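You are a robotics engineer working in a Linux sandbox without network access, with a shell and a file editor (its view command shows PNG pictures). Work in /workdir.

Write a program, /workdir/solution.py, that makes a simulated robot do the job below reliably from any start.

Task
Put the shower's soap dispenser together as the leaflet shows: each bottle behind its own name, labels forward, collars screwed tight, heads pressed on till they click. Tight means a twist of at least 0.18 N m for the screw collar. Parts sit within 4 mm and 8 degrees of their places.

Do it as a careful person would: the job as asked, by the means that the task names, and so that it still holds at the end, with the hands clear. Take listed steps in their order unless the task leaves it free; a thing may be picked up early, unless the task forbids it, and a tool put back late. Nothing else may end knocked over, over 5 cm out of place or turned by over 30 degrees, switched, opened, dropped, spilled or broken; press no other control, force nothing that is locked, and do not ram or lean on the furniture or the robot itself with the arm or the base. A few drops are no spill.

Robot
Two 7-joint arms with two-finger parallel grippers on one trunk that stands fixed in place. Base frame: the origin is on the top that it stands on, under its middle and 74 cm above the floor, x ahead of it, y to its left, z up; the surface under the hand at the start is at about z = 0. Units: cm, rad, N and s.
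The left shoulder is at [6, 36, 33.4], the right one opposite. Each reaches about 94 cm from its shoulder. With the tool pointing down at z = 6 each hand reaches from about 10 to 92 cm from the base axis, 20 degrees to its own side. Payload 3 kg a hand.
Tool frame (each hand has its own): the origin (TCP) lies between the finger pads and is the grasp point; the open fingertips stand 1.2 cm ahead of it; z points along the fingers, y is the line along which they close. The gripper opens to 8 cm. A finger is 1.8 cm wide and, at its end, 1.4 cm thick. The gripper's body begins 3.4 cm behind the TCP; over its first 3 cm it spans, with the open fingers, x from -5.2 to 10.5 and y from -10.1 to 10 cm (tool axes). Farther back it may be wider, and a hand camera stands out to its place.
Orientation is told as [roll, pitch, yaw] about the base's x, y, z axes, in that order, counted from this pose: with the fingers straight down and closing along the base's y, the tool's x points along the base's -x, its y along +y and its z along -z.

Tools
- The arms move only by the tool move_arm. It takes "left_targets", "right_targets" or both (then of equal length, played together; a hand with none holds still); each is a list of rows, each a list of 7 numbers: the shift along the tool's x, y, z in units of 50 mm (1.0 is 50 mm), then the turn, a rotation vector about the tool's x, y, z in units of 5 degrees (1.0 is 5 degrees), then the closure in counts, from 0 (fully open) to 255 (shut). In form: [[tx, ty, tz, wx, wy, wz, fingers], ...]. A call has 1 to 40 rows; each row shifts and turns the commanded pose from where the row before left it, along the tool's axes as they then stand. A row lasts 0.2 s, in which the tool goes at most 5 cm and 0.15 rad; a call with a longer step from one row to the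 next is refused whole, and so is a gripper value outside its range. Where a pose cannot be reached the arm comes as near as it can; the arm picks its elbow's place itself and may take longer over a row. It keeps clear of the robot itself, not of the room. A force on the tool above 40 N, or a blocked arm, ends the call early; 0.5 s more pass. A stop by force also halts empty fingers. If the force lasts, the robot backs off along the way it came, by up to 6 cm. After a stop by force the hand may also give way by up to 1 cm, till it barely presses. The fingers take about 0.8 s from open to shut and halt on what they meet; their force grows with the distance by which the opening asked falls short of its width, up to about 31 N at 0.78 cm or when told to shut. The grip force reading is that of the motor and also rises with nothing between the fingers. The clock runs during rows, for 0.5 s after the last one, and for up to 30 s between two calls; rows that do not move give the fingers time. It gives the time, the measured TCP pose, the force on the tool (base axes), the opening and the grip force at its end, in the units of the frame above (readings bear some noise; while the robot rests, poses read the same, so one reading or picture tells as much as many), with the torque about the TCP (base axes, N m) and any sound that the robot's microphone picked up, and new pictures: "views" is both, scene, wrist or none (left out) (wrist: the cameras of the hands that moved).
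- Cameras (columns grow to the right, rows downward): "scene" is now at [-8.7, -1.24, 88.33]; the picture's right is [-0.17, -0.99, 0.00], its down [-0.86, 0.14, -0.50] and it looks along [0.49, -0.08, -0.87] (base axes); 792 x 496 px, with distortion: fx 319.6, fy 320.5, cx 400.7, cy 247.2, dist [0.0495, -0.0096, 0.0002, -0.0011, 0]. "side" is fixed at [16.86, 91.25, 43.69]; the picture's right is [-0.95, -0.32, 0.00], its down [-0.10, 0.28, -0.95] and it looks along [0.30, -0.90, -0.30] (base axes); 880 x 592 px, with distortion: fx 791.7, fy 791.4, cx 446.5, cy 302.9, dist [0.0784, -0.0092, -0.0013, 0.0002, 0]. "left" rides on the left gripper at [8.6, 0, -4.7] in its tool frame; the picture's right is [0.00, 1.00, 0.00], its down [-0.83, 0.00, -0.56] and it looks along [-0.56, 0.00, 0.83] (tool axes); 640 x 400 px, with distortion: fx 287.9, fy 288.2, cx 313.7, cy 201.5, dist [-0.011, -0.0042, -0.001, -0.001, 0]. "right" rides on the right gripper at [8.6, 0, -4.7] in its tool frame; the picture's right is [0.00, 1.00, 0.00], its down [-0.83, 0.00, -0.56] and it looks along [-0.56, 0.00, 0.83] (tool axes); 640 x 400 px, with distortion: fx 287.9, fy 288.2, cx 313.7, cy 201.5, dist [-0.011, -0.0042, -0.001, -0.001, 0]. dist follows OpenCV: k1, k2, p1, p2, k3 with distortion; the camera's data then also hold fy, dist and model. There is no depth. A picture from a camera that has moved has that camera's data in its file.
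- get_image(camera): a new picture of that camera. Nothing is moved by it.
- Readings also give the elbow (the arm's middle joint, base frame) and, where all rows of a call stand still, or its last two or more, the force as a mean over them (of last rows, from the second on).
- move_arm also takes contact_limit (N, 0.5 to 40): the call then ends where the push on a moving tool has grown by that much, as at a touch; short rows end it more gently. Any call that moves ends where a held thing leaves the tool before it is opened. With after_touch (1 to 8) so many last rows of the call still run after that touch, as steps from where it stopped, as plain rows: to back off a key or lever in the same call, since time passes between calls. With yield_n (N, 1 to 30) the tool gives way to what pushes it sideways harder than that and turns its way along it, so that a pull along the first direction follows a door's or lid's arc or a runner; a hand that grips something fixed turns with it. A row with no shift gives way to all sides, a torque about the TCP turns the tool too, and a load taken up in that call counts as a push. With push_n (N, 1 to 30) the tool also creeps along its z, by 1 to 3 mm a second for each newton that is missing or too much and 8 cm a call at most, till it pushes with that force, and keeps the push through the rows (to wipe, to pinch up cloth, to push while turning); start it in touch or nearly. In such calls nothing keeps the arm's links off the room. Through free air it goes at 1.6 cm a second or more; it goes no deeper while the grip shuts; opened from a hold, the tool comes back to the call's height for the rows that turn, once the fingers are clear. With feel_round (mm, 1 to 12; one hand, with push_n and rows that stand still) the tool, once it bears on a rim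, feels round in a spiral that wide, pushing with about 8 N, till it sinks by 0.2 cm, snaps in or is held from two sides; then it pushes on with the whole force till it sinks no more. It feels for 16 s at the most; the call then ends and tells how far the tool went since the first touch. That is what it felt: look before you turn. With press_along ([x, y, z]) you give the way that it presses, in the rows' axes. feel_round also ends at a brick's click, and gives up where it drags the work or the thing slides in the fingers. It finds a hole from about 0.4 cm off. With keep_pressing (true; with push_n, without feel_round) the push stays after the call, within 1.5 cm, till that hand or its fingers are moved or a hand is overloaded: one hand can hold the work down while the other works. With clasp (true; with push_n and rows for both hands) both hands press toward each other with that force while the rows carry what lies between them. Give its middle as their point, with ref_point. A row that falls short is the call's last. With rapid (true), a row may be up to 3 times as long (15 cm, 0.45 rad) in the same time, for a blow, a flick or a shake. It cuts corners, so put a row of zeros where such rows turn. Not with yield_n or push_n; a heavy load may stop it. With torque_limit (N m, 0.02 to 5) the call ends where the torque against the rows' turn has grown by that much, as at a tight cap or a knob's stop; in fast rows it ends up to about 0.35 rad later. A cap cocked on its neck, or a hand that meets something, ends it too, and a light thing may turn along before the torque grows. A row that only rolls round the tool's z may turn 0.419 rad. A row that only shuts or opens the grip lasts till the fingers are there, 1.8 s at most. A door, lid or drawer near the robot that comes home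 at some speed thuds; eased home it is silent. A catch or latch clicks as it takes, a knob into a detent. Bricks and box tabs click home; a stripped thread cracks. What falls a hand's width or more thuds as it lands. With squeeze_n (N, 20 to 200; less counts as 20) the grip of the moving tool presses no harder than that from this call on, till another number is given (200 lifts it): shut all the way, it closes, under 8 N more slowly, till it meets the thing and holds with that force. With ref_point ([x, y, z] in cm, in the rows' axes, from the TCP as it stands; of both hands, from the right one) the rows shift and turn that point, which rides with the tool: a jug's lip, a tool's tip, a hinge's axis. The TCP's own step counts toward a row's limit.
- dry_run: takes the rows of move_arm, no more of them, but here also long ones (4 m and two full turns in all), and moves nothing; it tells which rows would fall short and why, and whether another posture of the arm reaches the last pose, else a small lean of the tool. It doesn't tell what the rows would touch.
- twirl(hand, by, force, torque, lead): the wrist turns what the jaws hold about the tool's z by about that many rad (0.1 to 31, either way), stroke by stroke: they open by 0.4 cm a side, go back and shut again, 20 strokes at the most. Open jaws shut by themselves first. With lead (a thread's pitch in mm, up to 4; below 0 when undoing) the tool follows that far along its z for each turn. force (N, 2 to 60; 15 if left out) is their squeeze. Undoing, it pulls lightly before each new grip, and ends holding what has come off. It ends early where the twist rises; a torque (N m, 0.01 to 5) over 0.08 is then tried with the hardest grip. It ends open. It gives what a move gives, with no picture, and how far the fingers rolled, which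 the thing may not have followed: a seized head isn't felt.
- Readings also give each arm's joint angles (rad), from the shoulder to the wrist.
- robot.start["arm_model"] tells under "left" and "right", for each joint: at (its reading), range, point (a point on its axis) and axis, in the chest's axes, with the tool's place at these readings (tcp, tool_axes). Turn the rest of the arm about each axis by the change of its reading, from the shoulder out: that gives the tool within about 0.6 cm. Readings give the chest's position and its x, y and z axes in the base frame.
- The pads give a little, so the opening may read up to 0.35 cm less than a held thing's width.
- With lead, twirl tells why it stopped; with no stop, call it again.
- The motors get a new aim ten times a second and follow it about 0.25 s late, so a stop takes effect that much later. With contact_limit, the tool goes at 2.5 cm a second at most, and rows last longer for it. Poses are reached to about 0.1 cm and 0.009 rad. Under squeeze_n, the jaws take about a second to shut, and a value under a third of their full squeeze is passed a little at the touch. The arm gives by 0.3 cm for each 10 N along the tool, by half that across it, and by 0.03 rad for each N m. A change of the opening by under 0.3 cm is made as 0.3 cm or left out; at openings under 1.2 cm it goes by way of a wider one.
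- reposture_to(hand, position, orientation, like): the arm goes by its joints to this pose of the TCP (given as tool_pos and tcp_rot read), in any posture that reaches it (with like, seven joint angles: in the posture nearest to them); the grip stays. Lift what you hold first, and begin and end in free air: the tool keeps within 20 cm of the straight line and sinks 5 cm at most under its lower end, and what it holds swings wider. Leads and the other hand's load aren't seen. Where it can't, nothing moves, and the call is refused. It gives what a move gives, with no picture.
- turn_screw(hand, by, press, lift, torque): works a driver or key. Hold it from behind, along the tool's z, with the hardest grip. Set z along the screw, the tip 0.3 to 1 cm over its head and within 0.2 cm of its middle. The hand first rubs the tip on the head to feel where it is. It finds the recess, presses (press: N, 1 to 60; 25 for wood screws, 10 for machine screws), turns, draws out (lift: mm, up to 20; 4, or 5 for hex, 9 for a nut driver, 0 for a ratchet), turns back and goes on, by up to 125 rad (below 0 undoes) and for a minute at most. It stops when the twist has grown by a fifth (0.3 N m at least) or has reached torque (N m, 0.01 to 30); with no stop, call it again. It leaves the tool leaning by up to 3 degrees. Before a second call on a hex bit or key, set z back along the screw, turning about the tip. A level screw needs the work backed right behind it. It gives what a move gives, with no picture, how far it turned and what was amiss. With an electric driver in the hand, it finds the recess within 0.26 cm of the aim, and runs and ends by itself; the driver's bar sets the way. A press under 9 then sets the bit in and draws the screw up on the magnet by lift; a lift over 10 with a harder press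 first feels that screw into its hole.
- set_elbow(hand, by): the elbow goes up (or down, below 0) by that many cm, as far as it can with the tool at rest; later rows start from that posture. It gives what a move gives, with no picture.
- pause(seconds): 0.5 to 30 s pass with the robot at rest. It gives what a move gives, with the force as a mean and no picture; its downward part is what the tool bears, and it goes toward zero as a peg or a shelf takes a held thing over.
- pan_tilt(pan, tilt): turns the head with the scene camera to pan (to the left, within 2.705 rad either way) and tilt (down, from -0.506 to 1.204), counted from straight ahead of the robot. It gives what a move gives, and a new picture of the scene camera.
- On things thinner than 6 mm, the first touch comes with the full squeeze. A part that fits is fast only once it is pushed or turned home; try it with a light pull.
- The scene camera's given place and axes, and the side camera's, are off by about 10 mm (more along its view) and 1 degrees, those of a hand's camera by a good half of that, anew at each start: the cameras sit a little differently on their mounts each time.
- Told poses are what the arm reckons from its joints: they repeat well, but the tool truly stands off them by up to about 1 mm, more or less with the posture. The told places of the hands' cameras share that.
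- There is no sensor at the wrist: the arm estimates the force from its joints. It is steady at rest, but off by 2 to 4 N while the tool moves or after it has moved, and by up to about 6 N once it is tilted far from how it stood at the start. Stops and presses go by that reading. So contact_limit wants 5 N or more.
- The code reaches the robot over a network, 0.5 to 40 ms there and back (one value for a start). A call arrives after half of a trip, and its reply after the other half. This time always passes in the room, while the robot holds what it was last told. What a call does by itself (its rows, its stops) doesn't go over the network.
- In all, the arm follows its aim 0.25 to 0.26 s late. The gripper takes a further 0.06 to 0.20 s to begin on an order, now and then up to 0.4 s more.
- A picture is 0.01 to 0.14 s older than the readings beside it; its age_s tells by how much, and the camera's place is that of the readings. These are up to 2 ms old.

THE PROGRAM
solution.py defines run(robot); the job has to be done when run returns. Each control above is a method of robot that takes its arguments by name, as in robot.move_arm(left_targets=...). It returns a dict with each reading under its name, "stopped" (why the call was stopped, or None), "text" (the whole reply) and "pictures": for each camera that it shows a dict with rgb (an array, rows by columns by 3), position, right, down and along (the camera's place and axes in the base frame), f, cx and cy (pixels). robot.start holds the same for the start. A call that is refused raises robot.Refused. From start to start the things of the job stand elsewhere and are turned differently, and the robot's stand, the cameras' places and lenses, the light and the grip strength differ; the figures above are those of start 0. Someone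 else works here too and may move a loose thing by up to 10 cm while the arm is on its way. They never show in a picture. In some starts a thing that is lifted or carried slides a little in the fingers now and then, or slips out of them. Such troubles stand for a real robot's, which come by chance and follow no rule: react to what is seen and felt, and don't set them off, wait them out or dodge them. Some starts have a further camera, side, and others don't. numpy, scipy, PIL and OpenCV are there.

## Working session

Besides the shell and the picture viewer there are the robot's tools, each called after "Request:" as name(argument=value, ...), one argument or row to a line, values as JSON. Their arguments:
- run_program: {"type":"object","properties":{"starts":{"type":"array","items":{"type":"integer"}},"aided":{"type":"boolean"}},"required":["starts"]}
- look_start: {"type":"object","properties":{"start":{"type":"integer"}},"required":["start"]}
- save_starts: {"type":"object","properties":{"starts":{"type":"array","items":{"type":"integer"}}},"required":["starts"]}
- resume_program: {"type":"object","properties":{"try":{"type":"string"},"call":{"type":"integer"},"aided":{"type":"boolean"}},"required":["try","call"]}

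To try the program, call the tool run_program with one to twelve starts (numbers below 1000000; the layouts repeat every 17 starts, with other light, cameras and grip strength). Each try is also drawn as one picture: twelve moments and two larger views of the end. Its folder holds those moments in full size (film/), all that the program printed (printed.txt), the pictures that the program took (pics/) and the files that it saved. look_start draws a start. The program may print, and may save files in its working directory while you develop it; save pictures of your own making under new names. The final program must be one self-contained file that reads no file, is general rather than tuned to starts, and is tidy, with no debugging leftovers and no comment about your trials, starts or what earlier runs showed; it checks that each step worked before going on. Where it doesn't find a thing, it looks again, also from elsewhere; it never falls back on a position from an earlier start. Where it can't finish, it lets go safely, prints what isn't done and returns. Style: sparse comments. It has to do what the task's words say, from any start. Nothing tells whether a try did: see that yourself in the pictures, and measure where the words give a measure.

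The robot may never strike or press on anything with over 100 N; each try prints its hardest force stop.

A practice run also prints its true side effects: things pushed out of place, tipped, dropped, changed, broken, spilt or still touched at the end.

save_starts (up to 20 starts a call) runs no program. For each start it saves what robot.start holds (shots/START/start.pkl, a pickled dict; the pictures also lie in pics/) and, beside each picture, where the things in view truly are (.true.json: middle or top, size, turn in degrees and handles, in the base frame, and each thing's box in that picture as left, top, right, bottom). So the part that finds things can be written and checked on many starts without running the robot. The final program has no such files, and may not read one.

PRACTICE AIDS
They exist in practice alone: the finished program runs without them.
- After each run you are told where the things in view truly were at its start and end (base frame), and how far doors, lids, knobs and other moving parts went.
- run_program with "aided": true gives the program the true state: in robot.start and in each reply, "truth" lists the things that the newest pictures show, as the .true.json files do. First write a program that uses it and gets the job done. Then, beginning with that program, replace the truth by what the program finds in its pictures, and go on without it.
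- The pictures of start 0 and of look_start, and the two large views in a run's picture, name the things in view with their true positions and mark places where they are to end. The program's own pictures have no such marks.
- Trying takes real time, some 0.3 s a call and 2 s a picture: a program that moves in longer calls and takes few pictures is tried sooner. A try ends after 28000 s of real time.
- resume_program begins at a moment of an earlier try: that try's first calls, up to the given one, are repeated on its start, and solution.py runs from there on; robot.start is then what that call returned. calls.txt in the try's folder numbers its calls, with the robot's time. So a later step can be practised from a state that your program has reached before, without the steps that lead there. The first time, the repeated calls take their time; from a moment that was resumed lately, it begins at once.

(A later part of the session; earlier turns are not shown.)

```bash
cd /workdir && cat mk.sh && wc -l dev/[a-e]_*.py && cat dev/a_model.py
```

```text
#!/bin/bash
# mk.sh [wrap args] = with logging wrapper; mk.sh final = clean
cd /workdir
cat dev/[a-e]_*.py > solution.py
if [ "$1" != final ]; then printf "\n\nimport sys; sys.path.insert(0,'/workdir/dev')\nimport dbg\nrun = dbg.wrap(globals(), $1)\n" >> solution.py; fi
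python -m py_compile solution.py && wc -l solution.py
  337 dev/a_model.py
  452 dev/b_motion.py
  251 dev/c_vision.py
  262 dev/d_scene.py
  384 dev/e_job.py
 1686 total
"""Puts the shower's soap dispenser together: tray, bottles, dip pumps, collars, heads."""
from collections import namedtuple
from functools import cache
from itertools import permutations, product

import cv2
import numpy as np
from scipy.ndimage import maximum_filter
from scipy.spatial.transform import Rotation

# ---------------------------------------------------------------- poses (cm, degrees)

DOWN = np.diag([-1.0, 1.0, -1.0, 1.0])
UP = np.array([0.0, 0.0, 1.0])


def frame(x=0.0, y=0.0, z=0.0, yaw=0.0, pitch=0.0, roll=0.0):
    T = np.eye(4)
    T[:3, :3] = Rotation.from_euler("xyz", [roll, pitch, yaw], degrees=True).as_matrix()
    T[:3, 3] = x, y, z
    return T


def pointing(x, y, z, yaw=0.0, lean=0.0):
    """Tool pose with the fingers down, leaning about their closing line away from the camera."""
    return frame(x, y, z, yaw) @ DOWN @ frame(pitch=lean)


def twist(v):
    T = np.eye(4)
    T[:3, :3] = Rotation.from_rotvec(v[3:]).as_matrix()
    T[:3, 3] = v[:3]
    return T


def shifted(T, by):
    T = np.array(T)
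    T[..., :3, 3] += by
    return T


def raised(T, dz):
    return shifted(T, dz * UP)


def carry(T, points):
    return points @ T[:3, :3].T + T[:3, 3]


def carry_all(poses, points):
    return np.asarray(points) @ poses[:, :3, :3].transpose(0, 2, 1) + poses[:, None, :3, 3]


def inv(T):
    return np.linalg.inv(T)


def yaw_of(T):
    return np.degrees(np.arctan2(T[1, 0], T[0, 0]))


def tilt_of(T):
    return np.degrees(np.arccos(np.clip(T[2, 2], -1, 1)))


def on_side(T):
    return abs(T[2, 2]) < 0.45


def apart(A, B):
    """Distance and angle between two poses."""
    turn = Rotation.from_matrix(A[:3, :3].T @ B[:3, :3]).magnitude()
    return np.linalg.norm(A[:3, 3] - B[:3, 3]), np.degrees(turn)


def between(A, B, step):
    distance, angle = apart(A, B)
    parts = np.linspace(0, 1, max(int(np.ceil(max(distance / step, angle / 7.0))), 1) + 1)
    turn = Rotation.from_matrix(A[:3, :3].T @ B[:3, :3]).as_rotvec()
    return np.array([shifted(A @ twist(np.r_[0, 0, 0, f * turn]), f * (B - A)[:3, 3]) for f in parts])


def unit(v):
    return v / np.maximum(np.linalg.norm(v, axis=-1, keepdims=True), 1e-9)


# ---------------------------------------------------------------- shapes

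# A tint weighs the logs of red, green, blue, the least and the most of them, so that a shape stands out.
PALE, DULL, BLACK = (0, 0, 0, 1.0, -0.6), (0, 0, 0, -1.0, 0.6), (0, 0, 0, 0.45, -1.0)
DARK, WOOD = (-0.33, -0.34, -0.33, 0, 0), (0, 2.3, -1.8, 0, 0)
COLOURS = {"green": (-0.7, 1.0, -0.3, 0, 0), "orange": (0.7, 0, -0.7, 0, 0), "blue": (-0.8, 0, 0.8, 0, 0)}


class Block:
    """A box with rounded upright edges and bevelled faces, or with no height a mark on a face.

    It shows only within that range, and if lying is given, only when the thing does or does not lie on its side."""

    def __init__(self, sx, sy, z0, z1, tint=None, x=0.0, y=0.0, radius=0.0, bevel=0.0, base=None, within=99.0, lying=None):
        self.half = np.array([sx, sy, z1 - z0]) / 2
        self.pose = (np.eye(4) if base is None else base) @ frame(x, y, (z0 + z1) / 2)
        self.radius, self.tint, self.solid, self.within, self.lying = radius, tint, z1 > z0, within, lying
        angles = np.radians(np.arange(5.625, 360, 11.25))
        rim = np.c_[np.cos(angles), np.sin(angles)]
        rings = []
        for inset, z in ((bevel, self.half[2]), (0.0, self.half[2] - bevel)):
            r = max(radius - inset, 0.0)
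            ring = np.sign(rim) * (self.half[:2] - inset - r) + r * rim
            rings += [np.c_[ring, np.full(len(ring), side * z)] for side in (1, -1)]
        self.corners = carry(self.pose, np.unique(np.vstack(rings).round(4), axis=0))
        self.tips = carry(self.pose, self.half * (UP[None] if radius > 0.5 else list(product((1, -1), (1, -1), [1]))))

    def distance(self, T, points):
        d = np.abs(carry(inv(T @ self.pose), points)) - self.half
        x, y = d[..., 0] + self.radius, d[..., 1] + self.radius
        flat = np.hypot(np.maximum(x, 0), np.maximum(y, 0)) + np.minimum(np.maximum(x, y), 0) - self.radius
        z = d[..., 2]
        return np.hypot(np.maximum(flat, 0), np.maximum(z, 0)) + np.minimum(np.maximum(flat, z), 0)

    def hides(self, T, points, eye, margin):
        back, rays = inv(T @ self.pose), unit(eye - points)
        start, way = carry(back, points), rays @ back[:3, :3].T + 1e-9
        a, b = (-self.half - margin - start) / way, (self.half + margin - start) / way
        enter, leave = np.maximum(np.minimum(a, b).max(1), 0.45 + margin), np.maximum(a, b).min(1)
        hit = (enter < leave) & (enter < np.linalg.norm(eye - points, axis=1))
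        if self.radius > 0.4 and hit.any():
            along = np.linspace(enter[hit], leave[hit], 7)[..., None]
            hit[hit] = self.distance(T, points[hit] + along * rays[hit]).min(0) < margin
        return hit

    def skin(self, step=1.5):
        axes = [np.linspace(-h, h, int(np.ceil(2 * h / step)) + 1) for h in self.half]
        grid = np.stack(np.meshgrid(*axes), -1).reshape(-1, 3)
        return carry(self.pose, grid[(np.abs(grid) > self.half - 1e-6).any(1)])


def disc(diameter, z0, z1, tint=None, **more):
    return Block(diameter, diameter, z0, z1, tint, radius=diameter / 2, **more)


def bottle_shape(tint):
    return [Block(5.0, 5.0, 0.0, 10.4, tint, radius=0.35, bevel=0.25), disc(2.36, 10.4, 12.2, tint),
            disc(1.7, 12.2, 12.2, DARK)]


def label_shape(tint):
    return [Block(3.92, 5.16, 0.0, 0.0, (*np.negative(tint[:3]), 0.3, 0), base=frame(y=-2.5, z=6.38, roll=90))]


# Each thing's front is its -y side.
WELLS = [(-7.8, 2.81), (0.0, 2.81), (7.8, 2.81)]
SLOT_Y = -3.42
BOARD, UNDERSIDE = frame(y=-9.2, z=0.1, roll=60), frame(roll=180)
SHAPES = {
    "caddy": [Block(24.0, 13.0, 0.0, 3.6, PALE, radius=0.33, bevel=0.12), Block(20.2, 4.03, 3.55, 3.55, DARK, y=SLOT_Y)]
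    + [Block(5.15, 5.15, 3.5, 3.5, DARK, x, y) for x, y in WELLS],
    "tray": [Block(20.0, 3.8, 0.0, 2.1, BLACK, radius=0.4, bevel=0.13), Block(19.5, 3.3, 2.05, 2.05, DARK, within=17.0)],
    "pump": [disc(0.55, -10.8, -3.0, PALE), disc(1.4, -2.6, 0.0, PALE), disc(2.3, 0.0, 0.2, PALE),
             disc(1.28, 0.2, 1.3, PALE), disc(1.12, 1.3, 3.25, PALE), disc(0.62, 3.25, 4.0, PALE)],
    "collar": [disc(3.35, 0.0, 1.9, PALE, lying=True), disc(3.32, 1.9, 1.9, PALE, lying=False),
               disc(1.4, 1.9, 1.9, DULL, lying=False), disc(3.32, 0.0, 0.0, PALE, base=UNDERSIDE, lying=False),
               disc(2.65, 0.0, 0.0, DULL, base=UNDERSIDE, lying=False)],
    "head": [disc(2.16, 0.0, 2.08, BLACK, bevel=0.08), Block(0.6, 3.1, 1.47, 2.02, BLACK, y=-2.5, radius=0.25, bevel=0.17),
             disc(0.55, 1.05, 1.7, y=-3.85)],
    "stand": [Block(20.0, 4.4, 11.4, 12.2, WOOD), Block(20.0, 8.0, 0.0, 1.0, WOOD),
              Block(1.0, 4.4, 1.0, 11.4, x=-9.5), Block(1.0, 4.4, 1.0, 11.4, x=9.5)],
    "leaflet": [Block(42.0, 30.2, -0.3, 0.3, PALE, y=15.1, base=BOARD), Block(42.0, 19.3, 0.0, 0.4),
                Block(34.0, 9.0, 0.0, 16.0, y=4.8)],
}
TILTS = {"bottle": (0, 25, 45, 68, 90, 110), "pump": (40, 65, 85, 105), "tray": (0, 90, 180),
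         "collar": (0, 45, 90, 180, 225), "head": (0, 180)}
CADDY_TOP, HOLES = 3.6, [frame(x, 0.0, 12.2) for x in (-6.0, 0.0, 6.0)]
TRAY_Z, BOTTLE_Z, PUMP_Z = 2.8, 1.0, 13.2
COLLAR_START, COLLAR_END, THREAD_LEAD = 12.7, 11.75, 0.3
HEAD_START, HEAD_END = 17.0, 16.45

TABLE = (-4.0, 77.0, -62.0, 58.0)
FIXTURES = [disc(9.6, 0, 8), Block(22, 6, 7, 11, x=-3.5), Block(14, 6, 11, 95, x=-5), Block(20, 400, 0, 200, x=95)]
for side in (36, -36):
    FIXTURES += [disc(14, 0, 12, x=6, y=side), disc(12.6, 12, 39, x=6, y=side), Block(20, 19.5, 0, 2.5, x=-2, y=side),
                 Block(16, 16, 0, 12, x=-2, y=side)]

PALM = [Block(5.6, 20.2, -10.5, -3.5), Block(2.6, 4.4, -9.0, -3.9, x=-3.9), Block(3.8, 3.6, -7.6, -3.4, x=8.7),
        Block(5.0, 2.0, -10.5, -6.0, x=5.0), Block(2.0, 7.0, -13.5, -10.5, y=7.0), Block(2.0, 7.0, -13.5, -10.5, y=-7.0)]
PALM_SKIN = np.vstack([block.skin(1.4) for block in PALM])


def fingers(width):
    return [Block(sx, sy, z0, z1, y=side * (width / 2 + gap + sy / 2)) for side in (1, -1)
            for sx, sy, gap, z0, z1 in ((1.8, 1.45, 0.0, -0.9, 1.2), (2.1, 2.0, 0.5, -3.5, -0.9))]


class Thing:
    """A thing rides with its base (the caddy, the stand or an arm), if it has one. With no pose, it is lost."""

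    def __init__(self, kind, colour=None):
        self.kind, self.colour, self.base, self.place, self.haunts = kind, colour, None, None, []
        self.shape = {"bottle": bottle_shape, "label": label_shape}[kind](COLOURS[colour]) if colour else SHAPES[kind]
        self.name = f"{colour} {kind}" if colour else kind
        self.corners = np.vstack([block.corners for block in self.shape])
        self.skin = np.vstack([block.skin() for block in self.shape if block.solid] or [self.corners])

    @property
    def pose(self):
        if self.base is None or self.place is None:
            return self.place
        return None if self.base.pose is None else self.base.pose @ self.place

    @property
    def fallen(self):
        return bool(tilt_of(self.pose) > 12)

    def set(self, pose, base=None):
        self.base, self.place = base, pose if base is None else inv(base.pose) @ pose

    def pivot(self, pose):
        """A level frame to turn the thing about."""
        return frame(*(carry(pose, self.shape[0].pose[:3, 3]) if tilt_of(pose) > 1 else pose[:3, 3]))

    def floor(self, pose):
        return carry(pose, self.corners)[:, 2].min()

    def resting(self, turn):
        """Its pose when it touches the table at the origin, turned so."""
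        middle = (self.corners.min(0) + self.corners.max(0)) / 2
        return shifted(turn, -carry(turn, middle) * [1, 1, 0] - self.floor(turn) * UP)

    def lies(self):
        """The ways in which it may come to rest on the table, or lean on something."""
        turns = [frame(roll=tilt) for tilt in TILTS.get(self.kind, [0])]
        turns += [frame(pitch=side * 90) @ frame(yaw=side * 11) for side in (1, -1) if self.kind == "head"]
        return [self.resting(turn) for turn in turns]

    def solids(self):
        pose = self.pose
        return [] if pose is None else [(block, pose) for block in self.shape if block.solid]


def clearance(points, radii, solids):
    """The least gap between each set of balls (sets, balls, 3) and the solids."""
    least = np.full(len(points), 99.0)
    low, high = points.min(1) - 12, points.max(1) + 12
    for block, T in solids:
        corners = carry(T, block.corners)
        near = ((low < corners.max(0)) & (high > corners.min(0))).all(1)
        if near.any():
            least[near] = np.minimum(least[near], (block.distance(T, points[near]) - radii).min(1))
    return least


def hidden(points, eye, solids, margin=0.1):
    out = np.zeros(len(points), bool)
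    for block, T in solids:
        out |= block.hides(T, points, eye, margin)
    return out


# ---------------------------------------------------------------- kinematics

class Chain:
    """An arm's joints, from the robot's own arm model."""

    def __init__(self, start, name):
        model = start["arm_model"][name]
        chest = np.eye(4)
        chest[:3, :3], chest[:3, 3] = np.array(start["chest axes"]).T, start["chest position"]
        self.at = np.array(model["at"])
        self.low, self.high = np.array(model["range"]).T
        self.points = carry(chest, np.array(model["point"]))
        self.axes = unit(np.array(model["axis"]) @ chest[:3, :3].T)
        self.tool = np.eye(4)
        self.tool[:3, :3] = Rotation.from_matrix(np.array(model["tool_axes"]).T).as_matrix()
        self.tool[:3, 3] = model["tcp"]
        self.tool = chest @ self.tool
        self.cross = np.cross(self.axes[:, None], np.eye(3)).transpose(0, 2, 1)

    def forward(self, q):
        turn = (q - self.at)[..., None, None]
        spins = np.eye(3) + np.sin(turn) * self.cross + (1 - np.cos(turn)) * (self.cross @ self.cross)
        R, t = np.broadcast_to(np.eye(3), (len(q), 3, 3)), np.zeros((len(q), 3))
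        points, axes = [], []
        for j in range(7):
            points.append(R @ self.points[j] + t)
            axes.append(R @ self.axes[j])
            R = R @ spins[:, j]
            t = points[-1] - R @ self.points[j]
        tool = np.tile(np.eye(4), (len(q), 1, 1))
        tool[:, :3, :3], tool[:, :3, 3] = R @ self.tool[:3, :3], R @ self.tool[:3, 3] + t
        return np.stack(points, 1), np.stack(axes, 1), tool

    def guess(self, goals, swivel=0.0, wrist=0.0):
        way = goals[:, :3, 3] - 12 * goals[:, :3, 2] - self.points[0]
        q = np.tile([0.0, 0.2, swivel, 2.7 if wrist else 2.2, wrist, 0.3 if wrist else 0.85, 0.0], (len(goals), 1))
        q[:, 0] = np.arctan2(way[:, 1], way[:, 0]) * np.sign(self.axes[0, 2]) - swivel
        _, axes, tool = self.forward(q)
        have, want = tool[:, :3, 1], goals[:, :3, 1]
        roll = np.arctan2((np.cross(have, want) * axes[:, 6]).sum(1), (have * want).sum(1))
        middle = (self.low[6] + self.high[6]) / 2
        q[:, 6] = middle + (roll - middle + np.pi) % (2 * np.pi) - np.pi
        return q

    def solve(self, goals, seed, rounds=24):
        """Postures near the seed that reach the goals, and their strain (infinite if out of reach)."""
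        q = np.array(np.broadcast_to(seed, (len(goals), 7)))
        ease = np.array([0.0, 0.0, 0.4, 0.0, 0.3, 0.0, 0.0])
        for _ in range(rounds):
            points, axes, tool = self.forward(q)
            turn = Rotation.from_matrix(goals[:, :3, :3] @ tool[:, :3, :3].transpose(0, 2, 1)).as_rotvec()
            error = np.c_[goals[:, :3, 3] - tool[:, :3, 3], 30 * turn]
            J = np.concatenate([np.cross(axes, tool[:, None, :3, 3] - points), 30 * axes], 2)
            over = q - np.clip(q, self.low + 0.22, self.high - 0.22)
            stiff = 12.0 * (over != 0)
            H = J @ J.transpose(0, 2, 1) + (ease + stiff + 1.5)[..., None] * np.eye(7)
            step = np.linalg.solve(H, J @ error[..., None] - (ease * q + stiff * over)[..., None])[..., 0]
            q = q + step / np.maximum(1, np.abs(step).max(1, keepdims=True) / 0.35)
        spare = np.minimum(q - self.low, self.high - q).min(1)
        strain = 0.5 * (q[:, 2] ** 2 + q[:, 4] ** 2) + 40 * np.maximum(0.3 - spare, 0) ** 2
        strain += 6 * np.maximum(0.95 - q[:, 3], 0) + 25 * np.clip(0.4 - q[:, 5], 0, 0.6) ** 2
        good = (np.linalg.norm(error, axis=1) < 0.25) & (spare > 0.05) & (q[:, 3] > 0.62)
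        return q, np.where(good, strain, np.inf)

    def balls(self, q, whole=False):
        """Balls that cover the arm from the elbow to the hand's flange, or else the whole of it."""
        p, a, tool = self.forward(q)
        tcp, along = tool[:, :3, 3], tool[:, :3, 2]
        shoulder, elbow, wrist = p[:, 1], p[:, 3], p[:, 5]
        fore = a[:, 4] * np.sign(((wrist - elbow) * a[:, 4]).sum(1, keepdims=True))
        balls = [(tcp - d * along, r) for d, r in ((14.0, 5.0), (18.0, 5.0), (22.0, 5.0), (25.5, 4.8))]
        balls += [(carry_all(tool, [[x, y, -13.5]])[:, 0], 3.0) for x, y in ((-4.4, 4.4), (-4.4, -4.4))]
        balls += [(wrist - d * fore + s * a[:, 5], 5.2) for d, s in ((0, 0), (0, 6.5), (0, -6.5), (8, 4), (8, -4))]
        balls += [(wrist - d * fore, 6.5) for d in (15, 22, 29)] + [(elbow + s * a[:, 3], 6.2) for s in (5, -5)]
        if whole:
            balls += [(shoulder + s * a[:, 1] - d * UP, 6.0) for s, d in ((7, 0), (-7, 0), (4, 8), (-4, 8))]
            balls += [(shoulder + f * (elbow - shoulder), 7.5) for f in (0.25, 0.5, 0.75)]
            balls += [(carry_all(tool, [spot])[:, 0], 4.5) for spot in ((0, 7.3, -7), (0, -7.3, -7), (7.3, 0, -6), (0, 0, -3))]
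        return np.stack([b[0] for b in balls], 1), np.array([b[1] for b in balls])
```

```bash
cd /workdir && cat dev/b_motion.py
```

```text
# ---------------------------------------------------------------- moving

MOUNT = frame(8.57, 0.0, -4.81, pitch=-34.23) @ frame(yaw=90)
TOUCH, GIVE = 6.0, 0.03
HEIGHTS = {"leaflet": 27.0, "bottle": 13.5, "tray": 6.0, "collar": 6.0, "head": 6.0}
SEEDS = [(0.0, 0.0), (0.7, 0.0), (-0.7, 0.0), (0.0, 1.3), (0.0, -1.3)]


class Stuck(Exception):
    """The job cannot go on."""


class Slipped(Exception):
    """A step has failed, and has to be begun again."""


def crowding(gap):
    return np.where(gap > 0, 1 / (np.abs(gap) + 0.3) - 0.3, np.inf)


def vantages(target, distance, yaws, leans):
    """Tool poses from which the hand's camera looks at the target."""
    poses = np.array([pointing(0, 0, 0, yaw, lean) for yaw, lean in product(yaws, leans)])
    cameras = poses @ MOUNT
    return shifted(poses, np.asarray(target) - distance * cameras[:, :3, 2] - cameras[:, :3, 3])


class Rig:
    """The robot, its latest readings and what is known of the room."""

    def __init__(self, robot):
        self.robot, self.reading, self.things, self.last_seen, self.clicks = robot, robot.start, [], {}, 0
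        self.arms = [Arm(self, "left", 1), Arm(self, "right", -1)]

    def call(self, control, **arguments):
        reply = getattr(self.robot, control)(**arguments)
        if "left_tool_pos" in reply:
            self.reading = reply
        self.clicks += "snap" in str(reply.get("heard"))
        return reply

    def solids(self, *but):
        fixed = [(block, np.eye(4)) for block in FIXTURES]
        return fixed + [solid for thing in self.things if thing not in but for solid in thing.solids()]

    def lose(self, thing):
        self.last_seen[thing] = thing.pose
        thing.set(None)

    def unknown_height(self):
        """How high the things may reach whose places are not known."""
        return max([HEIGHTS.get(thing.kind, 18.6) for thing in self.things if thing.pose is None], default=0.0)

    def obstacles(self, *but):
        height = self.unknown_height()
        return self.solids(*but) + [(Block(84, 125, 0, height, x=40), np.eye(4))] * (height > 0)

    def other(self, arm):
        return self.arms[arm is self.arms[0]]


class Arm:
    def __init__(self, rig, name, side):
        self.rig, self.name, self.chain = rig, name, Chain(rig.robot.start, name)
        self.closure, self.setbacks = 0, []
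        self.load, self.load_width, self.fix = None, 0.0, np.eye(4)
        self.home = pointing(20.0, side * 88.0, 45.0, side * 75.0)
        self.home_posture = self.chain.solve(self.home[None], self.chain.guess(self.home[None]))[0][0]

    def read(self, key):
        return self.rig.reading[f"{self.name}_{key}"]

    @property
    def pose(self):
        roll, pitch, yaw = np.degrees(self.read("tcp_rot"))
        return frame(*self.read("tool_pos"), yaw, pitch, roll) @ DOWN

    @property
    def joints(self):
        return np.array(self.read("joint angles"))

    @property
    def width(self):
        return self.read("width")

    def hand_gaps(self, poses, width, solids, loaded=False):
        blocks = PALM + fingers(width)
        skin = [PALM_SKIN] + [block.skin(0.9) for block in fingers(width)]
        if loaded and self.load:
            skin.append(carry(self.load.place, self.load.skin))
        hand = carry_all(poses, np.vstack(skin))
        tips = carry_all(inv(poses), np.vstack([carry(T, block.tips) for block, T in solids]))
        return np.min([clearance(hand, 0.0, solids), 10 * (hand[..., 2].min(1) - 0.1),
                       clearance(tips, 0.0, [(block, np.eye(4)) for block in blocks])], 0)

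    def arm_gaps(self, postures, solids, other_posture):
        balls, radii = self.chain.balls(postures)
        own, own_radii = self.chain.balls(postures, whole=True)
        theirs, their_radii = self.rig.other(self).chain.balls(other_posture[None], whole=True)
        to_other = np.linalg.norm(own[:, :, None] - theirs, axis=-1) - own_radii[:, None] - their_radii
        return np.min([clearance(balls, radii, solids), to_other.min((1, 2)) - 3, (balls[..., 2] - radii).min(1)], 0)

    def aloft(self, T, height):
        """Poses taken up to that height, and toward where the arm is at ease."""
        rise = np.maximum(height - T[..., 2, 3:], 0.0)
        way = (T[..., :3, 3] - 12 * T[..., :3, 2] - self.chain.points[0]) * [1, 1, 0]
        radius = np.linalg.norm(way, axis=-1, keepdims=True)
        return shifted(T, rise * UP + unit(way) * np.clip(np.clip(radius, 36, 66) - radius, -rise / 2, rise / 2))

    def rate(self, poses, width, solids, rise=0.0, height=0.0, least=0.2):
        """The cost of each pose, reached from a height and straight down at last, and the posture to start in."""
        near = raised(poses, rise)
        top, parked = self.aloft(near, height), self.rig.other(self).home_posture
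        path = [raised(poses, z) for z in np.linspace(0, rise, int(np.ceil(rise / 3.5)) + 1)]
        path += [near + f * (top - near) for f in (0.3, 0.65, 1.0) if (top != near).any()]
        room = np.where(np.linalg.norm(poses[:, :3, 3] - self.chain.points[1], axis=1) < 97, least + 3.0, 0.0)
        for stage in path:
            ok = room > least
            if ok.any():
                room[ok] = np.minimum(room[ok], self.hand_gaps(stage[ok], width, solids))
        costs, postures = np.full(len(poses), np.inf), np.zeros((len(poses), 7))
        for seed in SEEDS:
            left = np.flatnonzero((room > least) & (costs > 0.8))
            if len(left):
                q, cost, gap = self.chain.guess(poses[left], *seed), 0.0, least + 3.0
                for stage, rounds in ((poses, 22), (near, 8), (top, 8)):
                    q, strain = self.chain.solve(stage[left], q, rounds)
                    cost, gap = cost + strain / 2, np.minimum(gap, self.arm_gaps(q, solids, parked))
                cost = cost + crowding(gap - least)
                better = cost < costs[left] - 0.05
                costs[left[better]], postures[left[better]] = cost[better], q[better]
        for failed in self.setbacks:
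            costs += 6 * np.exp(-((poses - failed)[:, :3] ** 2 * [2, 2, 2, 0.05]).sum((1, 2)))
        return costs + crowding(room - least), postures

    def rows(self, path):
        steps = inv(path[:-1]) @ path[1:]
        turns = Rotation.from_matrix(steps[:, :3, :3]).as_rotvec(degrees=True)
        return [[*row, self.closure] for row in (np.c_[steps[:, :3, 3], turns] / 5).tolist()]

    def send(self, rows, **options):
        return self.rig.call("move_arm", **{f"{self.name}_targets": rows}, **options)

    def still(self, count):
        return count * [[0.0] * 6 + [self.closure]]

    def look(self):
        reply = self.send(self.still(2), views="wrist")
        self.check_load()
        return View(reply["pictures"][self.name], self)

    def arrive(self, goal, reply):
        self.check_load(reply)
        distance, angle = apart(goal, self.pose)
        return not reply["stopped"] and distance < 0.7 and angle < 3

    def check_load(self, reply=None):
        if self.load and (self.width < self.load_width / 2 or reply and "left the tool" in str(reply["stopped"])):
            thing, self.load = self.load, None
            self.rig.lose(thing)
            self.grip(self.load_width + RELEASE)
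            raise Slipped(f"the {thing.name} has slipped out of the {self.name} hand")

    def line(self, goal, step=4.0, **options):
        rows = self.rows(between(self.pose, goal, step))
        for first in range(0, len(rows), 40):
            reply = self.send(rows[first:first + 40], **options)
            if reply["stopped"]:
                break
        return self.arrive(goal, reply)

    def approach(self, goal):
        """Go straight there; slowly and ready to stop where the hand passes close by something."""
        gaps = self.hand_gaps(between(self.pose, goal, 1.0), self.width, self.rig.solids(self.load))
        return self.line(goal, 2.5) if gaps.min() > 0.8 else self.line(goal, 0.5, contact_limit=2 * TOUCH)

    def rise(self, height, step=3.0):
        return self.line(raised(self.pose, height), step)

    def lower(self, depth, step=0.5):
        """Go down gently; True if nothing was met."""
        return self.line(raised(self.pose, -depth), step, contact_limit=TOUCH)

    def push(self, depth):
        """Aim that much lower, whatever is met."""
        self.check_load(self.send(self.rows(between(self.pose, raised(self.pose, -depth), 0.2))))

    def can_reach(self, *goals):
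        rows = [row for a, b in zip((self.pose, *goals), goals) for row in self.rows(between(a, b, 4.0))]
        if len(rows) > 40:
            rows = self.rows(np.array([self.pose, *goals]))
        return "fall short" not in self.rig.call("dry_run", **{f"{self.name}_targets": rows})["text"]

    def grip(self, width):
        self.closure = int(round(np.clip(255 * (1 - width / 8.0), 0, 255)))
        self.send(self.still(1))

    def route(self, goal, posture, lowest):
        """The lowest clear way: straight up, across by the joints, straight down."""
        solids, other, routes = self.rig.obstacles(self.load), self.rig.other(self).joints, []
        for height in [height for height in (0, 14, 18, 22, 26, 30, 35, 40, 46) if height >= lowest] + [52]:
            ends = np.array([self.aloft(self.pose, height), self.aloft(goal, height)])
            (first, last), strain = self.chain.solve(ends, np.array([self.joints, posture]))
            if ends[0, 2, 3] < self.pose[2, 3] + 0.3:
                first, strain[0] = self.joints, 0.0
            if np.isfinite(strain).all():
                legs = np.vstack([np.linspace(self.pose, ends[0], 7)[1:], np.linspace(goal, ends[1], 7)[1:]])
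                seeds = np.vstack([np.linspace(self.joints, first, 7)[1:], np.linspace(posture, last, 7)[1:]])
                swing = np.linspace(first, last, 31)
                parts = ((self.chain.forward(swing)[2], swing), (legs, self.chain.solve(legs, seeds, 6)[0]))
                gaps = [min(self.hand_gaps(tools, self.width, solids, True).min(), self.arm_gaps(q, solids, other).min() + 0.7)
                        for tools, q in parts]
                routes.append((min(gaps[0], 3.6 + 4 * min(gaps[1] - 0.5, 0)), height, ends, swing))
                if routes[-1][0] > 3.5:
                    break
        if not routes or max(route[0] for route in routes) < 0.8:
            raise Slipped(f"no clear way for the {self.name} arm")
        return max(routes, key=lambda route: route[0])[1:]

    def swing(self, postures, goal):
        """Follow the postures in stretches that are nearly straight, so that the arm takes no other way."""
        tools = self.chain.forward(postures)[2]
        places, middle = tools[:, :3, 3], len(postures) // 2
        bow = np.linalg.norm(places - np.linspace(places[0], places[-1], len(places)), axis=1).max()
        if middle > 3 and (bow > 15 or places[:, 2].min() < places[[0, -1], 2].min() - 3.5):
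            return self.swing(postures[:middle + 1], tools[middle]) and self.swing(postures[middle:], goal)
        turn = Rotation.from_matrix((goal @ DOWN)[:3, :3]).as_euler("xyz")
        try:
            reply = self.rig.call("reposture_to", hand=self.name, position=goal[:3, 3].tolist(),
                                  orientation=turn.tolist(), like=postures[-1].tolist())
        except self.rig.robot.Refused:
            return False
        return self.arrive(goal, reply)

    def back_off(self):
        """Go straight up till the hand, and what it holds, is clear of the things."""
        poses = np.array([raised(self.pose, height) for height in range(16)])
        gaps = self.hand_gaps(poses, self.width, self.rig.solids(self.load), True)
        height = np.minimum(gaps, 1.0).argmax()
        if height:
            self.rise(height, 1.5)

    def travel(self, goal, posture):
        self.rig.other(self).park()
        self.cross(goal, posture)

    def surface(self):
        """Come up from among things whose places are not known."""
        skin = np.vstack([PALM_SKIN, [0, 0, 1.5]] + ([carry(self.load.place, self.load.skin)] if self.load else []))
        lack = self.rig.unknown_height() + 3 - carry(self.pose, skin)[:, 2].min()
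        if self.rig.unknown_height() and lack > 0:
            self.line(self.aloft(self.pose, self.pose[2, 3] + lack), 3.0)

    def cross(self, goal, posture):
        """Where the arm will not swing across, it tries from higher up, and at last goes by a straight line."""
        self.surface()
        lowest = 0
        for last_try in (False, False, False, True):
            lowest, (first, last), postures = self.route(goal, posture, lowest)
            if apart(first, self.pose)[0] > 0.3 and not self.line(first):
                break
            if last_try or np.abs(postures[-1] - self.joints).max() < 0.25:
                there = self.can_reach(last) and self.line(last)
            elif np.abs(postures[0] - self.joints).max() > 0.7:
                continue
            else:
                there = self.swing(postures, last)
            if there and (apart(last, goal)[0] < 0.01 or self.approach(goal)):
                return
            lowest = self.pose[2, 3] + 6
        raise Slipped(f"the {self.name} hand did not get where it was to go")

    def visit(self, poses, extra=0.0):
        """Go to the easiest of these poses, if any can be had."""
        costs, postures = self.rate(poses, 8.0, self.rig.obstacles(self.load), least=2.0)
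        costs = costs + extra + 0.15 * np.abs(postures - self.joints).sum(1)
        for best in np.argsort(costs)[:3]:
            if np.isfinite(costs[best]):
                try:
                    self.travel(poses[best], postures[best])
                    return True
                except Slipped as trouble:
                    print(trouble)
        return False

    def park(self):
        if apart(self.pose, self.home)[0] > 8:
            self.cross(self.home, self.home_posture)


# ---------------------------------------------------------------- choosing a grasp

# How far a thing is lifted straight up when taken, and lowered straight down into its place.
LIFT = {"tray": 4.0, "bottle": 7.0, "pump": 13.0, "collar": 3.5, "head": 3.5}
ENTRY = {"tray": 2.6, "bottle": 4.4, "pump": 12.3, "collar": 5.8, "head": 1.8}
RELEASE, RETREAT, HOVER, DRAG = 1.0, 6.0, 15.0, 7.0
ANY_TURN, ROUND = range(0, 360, 15), np.arange(0, 360, 30)
# The tilts at which a thing may be let go on the table. A small one tips the rest of the way by itself.
TIPPED = (0, 15, 30, 45, 90, 100, 110, 180)
STOPS = {"tray": (0,), "bottle": (0, 90), "pump": (85,), "collar": TIPPED, "head": TIPPED}
Grasps = namedtuple("Grasps", "tools widths costs alike firm leftover")
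Plan = namedtuple("Plan", "cost arm grasp width posture direct stop")


@cache
def grasps(kind, fallen):
    """Tool poses in the thing's frame. Those that hold it alike, by its symmetry, share a number.

    leftover is the tilt that remains when the hand has turned it as far as the table lets it."""
    if kind == "tray":
        groups = [([(x, 0, 2.3, 0), (-x, 0, 2.3, 180)], 3.8, cost) for x, cost in ((-3, 0), (-5, 1), (0, 4), (3, 5))]
    elif kind == "bottle":
        heights = (9.6, 8.0, 5.5, 3.0, 1.3) if fallen else (9.6, 10.3)
        groups = [([(0, 0, z, yaw)], 5.0, abs(z - 9.6)) for z in heights for yaw in (0, 90, 180, 270)]
    elif kind == "head":
        z = 1.1 if fallen else 1.5
        groups = [([(0, 0, z, 90 + off)], 2.15, abs(abs(off) - 15) / 40) for off in (0, 15, -15, 30, -30)]
        groups += [([(0, 0, z, 270 + off)], 2.15, 0.5 + abs(off) / 15) for off in (0, 15, -15, 30, -30)]
        groups += [([(0, -1.53, z + 0.2, yaw + off)], 5.2, 2 + abs(off) / 10) for off in (0, 10, -10) for yaw in (0, 180)]
    else:
        z, width = (2.4, 1.12) if kind == "pump" else (0.95 if fallen else 1.7, 3.35)
        groups = [([(0, 0, z, yaw) for yaw in ANY_TURN], width, 0.0)]
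    leans, rows = range(-180, 180, 9) if fallen else (0, 15, 30, 45, -15, -30), []
    for number, (lean, (spots, width, cost)) in enumerate(product(leans, groups)):
        for x, y, z, yaw in spots:
            leftover = max(0, lean - 58, -lean - min(18 + 5 * z, 58))
            strain = (min(abs(lean), 75) / (50 if fallen else 20 if lean > 0 else 12)) ** 2
            rows.append((pointing(x, y, z, yaw, lean), width, cost + strain, number, y == 0, leftover))
    return Grasps(*(np.array(column) for column in zip(*rows)))


def widening(thing):
    """By how much the fingers open beyond the thing's width to take it."""
    return 1.2 if thing.fallen else 2.2


def tools_at(thing, pose):
    """The grasps of the thing at that pose, lifted where the fingertips would meet what it rests on."""
    tools = pose @ grasps(thing.kind, thing.fallen).tools
    tips = tools[:, 2, 3] + 1.2 * tools[:, 2, 2] - 0.9 * np.abs(tools[:, 2, 0])
    return shifted(tools, np.clip(thing.floor(pose) + 0.28 - tips, 0, 0.9)[:, None] * UP)


class Planner:
    def __init__(self, rig):
        self.rig = rig

    def options(self, thing, pose, taking):
        """For each arm, the cost and the hovering posture of each grasp of the thing at that pose."""
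        every, others, tools = grasps(thing.kind, thing.fallen), self.rig.solids(thing), tools_at(thing, pose)
        solids = others + [(block, pose) for block in thing.shape if block.solid]
        rise, play = (LIFT[thing.kind], widening(thing)) if taking else (max(ENTRY[thing.kind], RETREAT), RELEASE)
        skin, usable, found = carry(pose, thing.skin)[::3], (every.firm | taking) & (tools[:, 2, 2] < -0.45), []
        for arm in self.rig.arms:
            cost, postures = np.full(len(tools), np.inf), np.zeros((len(tools), 7))
            for width in set(every.widths[usable]):
                some = usable & (every.widths == width)
                cost[some], postures[some] = arm.rate(tools[some], width + play, solids, rise, HOVER)
            eyes = arm.aloft(raised(tools, rise), HOVER) if taking else raised(tools, ENTRY[thing.kind])
            for i in np.flatnonzero(np.isfinite(cost)):
                cost[i] += 3 * hidden(skin, (eyes[i] @ MOUNT)[:3, 3], others).mean() ** 2
            found.append((cost, postures))
        return found

    def match(self, thing, takes, puts, stop=None):
        """The best grasp for both taking and putting; stop is where the thing then stands, short of its goal."""
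        every, plans = grasps(thing.kind, thing.fallen), []
        i, j = np.nonzero(every.alike[:, None] == every.alike)
        for arm, (take, first), (put, last) in zip(self.rig.arms, takes, puts):
            total = (take + every.costs)[i] + put[j] + 0.12 * np.abs(first[i] - last[j]).sum(1)
            a, b = i[total.argmin()], j[total.argmin()]
            grasp = inv(thing.pose) @ tools_at(thing, thing.pose)[a]
            end = None if stop is None else stop @ every.tools[b] @ inv(every.tools[a])
            plans.append(Plan(total.min(), arm, grasp, every.widths[a], first[a], stop is None, end))
        return min(plans, key=lambda plan: plan.cost)

    def free_spots(self, thing):
        spots = np.array([(x, y, 2.0) for x in range(22, 60, 3) for y in range(-45, 46, 3)])
        room = clearance(spots[:, None], 0.0, self.rig.solids(thing)) - np.abs(thing.skin[:, :2]).max()
        merit = np.minimum(room, 11) - 0.12 * np.abs(spots[:, 1]) - 0.1 * np.abs(spots[:, 0] - 38)
        chosen = []
        for i in np.argsort(-merit):
            if room[i] > 2 and all(np.linalg.norm(spots[i, :2] - spot) > 9 for spot in chosen):
                chosen.append(spots[i, :2])
        return chosen[:6]

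    def detour(self, thing, takes, puts=None):
        """The way to a free spot on the table, at the cost of going on from there to the goal, if there is one."""
        if thing.fallen:
            ends = [(6 + grasps(thing.kind, True).leftover / 4, postures) for _, postures in takes]
            return self.match(thing, takes, ends)._replace(direct=False)
        plans = [self.match(thing, takes, takes)._replace(cost=np.inf)]
        for spot in self.free_spots(thing) * (thing.kind != "pump"):
            for yaw in range(0, {"tray": 180, "collar": 1}.get(thing.kind, 360), 60):
                stop = frame(*spot, 0.0, yaw)
                there = self.options(thing, stop, True)
                plan = self.match(thing, takes, there, stop)
                plans.append(plan._replace(cost=plan.cost + 2 + (self.match(thing, there, puts).cost if puts else 0)))
            if min(plan.cost for plan in plans) < (np.inf if puts else 9):
                break
        return min(plans, key=lambda plan: plan.cost)

    def plan(self, things, goal):
        """The easiest of these like things to take to the goal (with none: to stand on a free spot), and the way."""
        plans, tried = [], []
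        for thing in sorted(things, key=lambda thing: thing.fallen):
            takes = self.options(thing, thing.pose, True)
            stand_up_first = goal is None or thing.fallen and thing.kind in ("collar", "head")
            puts = None if stand_up_first else self.options(thing, goal, False)
            plans.append((self.match(thing, takes, puts) if puts else self.detour(thing, takes), thing))
            tried.append((self.match(thing, takes, takes).cost, thing, takes, puts))
            if plans[-1][0].cost < 4.5:
                break
        _, thing, takes, puts = min(tried, key=lambda entry: entry[0])
        if puts and min(plan.cost for plan, _ in plans) > 10:
            plans.append((self.detour(thing, takes, puts), thing))
        plan, thing = min(plans, key=lambda entry: entry[0].cost)
        return thing, plan

    def drag(self, thing):
        """How shut fingertips best come down on a thing and draw it out to where there is room."""
        skin, others, plans = carry(thing.pose, thing.skin), self.rig.solids(thing), []
        middle = carry(thing.pose, thing.shape[0].pose[:3, 3])
        column = middle + np.outer(np.arange(0, 8, 0.1), UP)
        top = column[(clearance(column[:, None], 0.0, thing.solids()) > 0).argmax()]
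        tools = np.array([pointing(*top, yaw, lean) @ frame(z=-1.2) for yaw in ANY_TURN for lean in (0, 15, 30, 45, -15, -30)])
        paths = [np.outer(np.linspace(0.5, DRAG, 5), frame(yaw=heading)[:3, 0]) for heading in ANY_TURN]
        rooms = np.array([clearance(skin + path[:, None], 0.0, others) for path in paths])
        merits = 2 * np.minimum(rooms[:, -1], 6) + 20 * np.minimum(rooms.min(1), 0)
        for arm in self.rig.arms:
            costs, postures = arm.rate(tools, 0.0, others, RETREAT, HOVER, least=0.1)
            costs += 10 * (1 + tools[:, 2, 2])
            for i, k in product(np.argsort(costs)[:8], np.argsort(-merits)[:6]):
                gap = arm.hand_gaps(np.array([shifted(tools[i], step) for step in paths[k]]), 0.0, others).min()
                plans.append((costs[i] + crowding(gap) - merits[k], arm, tools[i], postures[i], paths[k][-1]))
        return min(plans, key=lambda plan: plan[0])

    def rests(self, thing, stop):
        """Poses on free spots at which the held thing may be let go, and their costs."""
        closing, skin = unit(inv(thing.place)[:3, 1] * [1, 1, 0]), np.vstack([PALM_SKIN, fingers(1.0)[0].corners])
        rests, solids = [(stop, -9.0)] * (stop is not None), self.rig.solids(thing)
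        for tilt in {side * tilt for tilt in STOPS[thing.kind] for side in (1, -1)}:
            lie = thing.resting(twist(np.r_[0, 0, 0, np.radians(tilt) * closing]))
            drop = max(0.4 - carry(lie @ inv(thing.place), skin)[:, 2].min(), 0.0)
            if drop < 1.5 and (lie @ inv(thing.place))[2, 2] < -0.4:
                rests += [(frame(*spot, drop, yaw) @ lie, abs(tilt) / 4 + 3 * drop + 0.5 * rank)
                          for rank, spot in enumerate(self.free_spots(thing)) for yaw in ANY_TURN[::2]]
        # What has to be laid down is easiest to take again with its top toward the robot.
        return [(pose, cost + 2 * pose[0, 2]) for pose, cost in rests
                if clearance(carry(pose, thing.skin)[None], 0.0, solids)[0] > 1]
```

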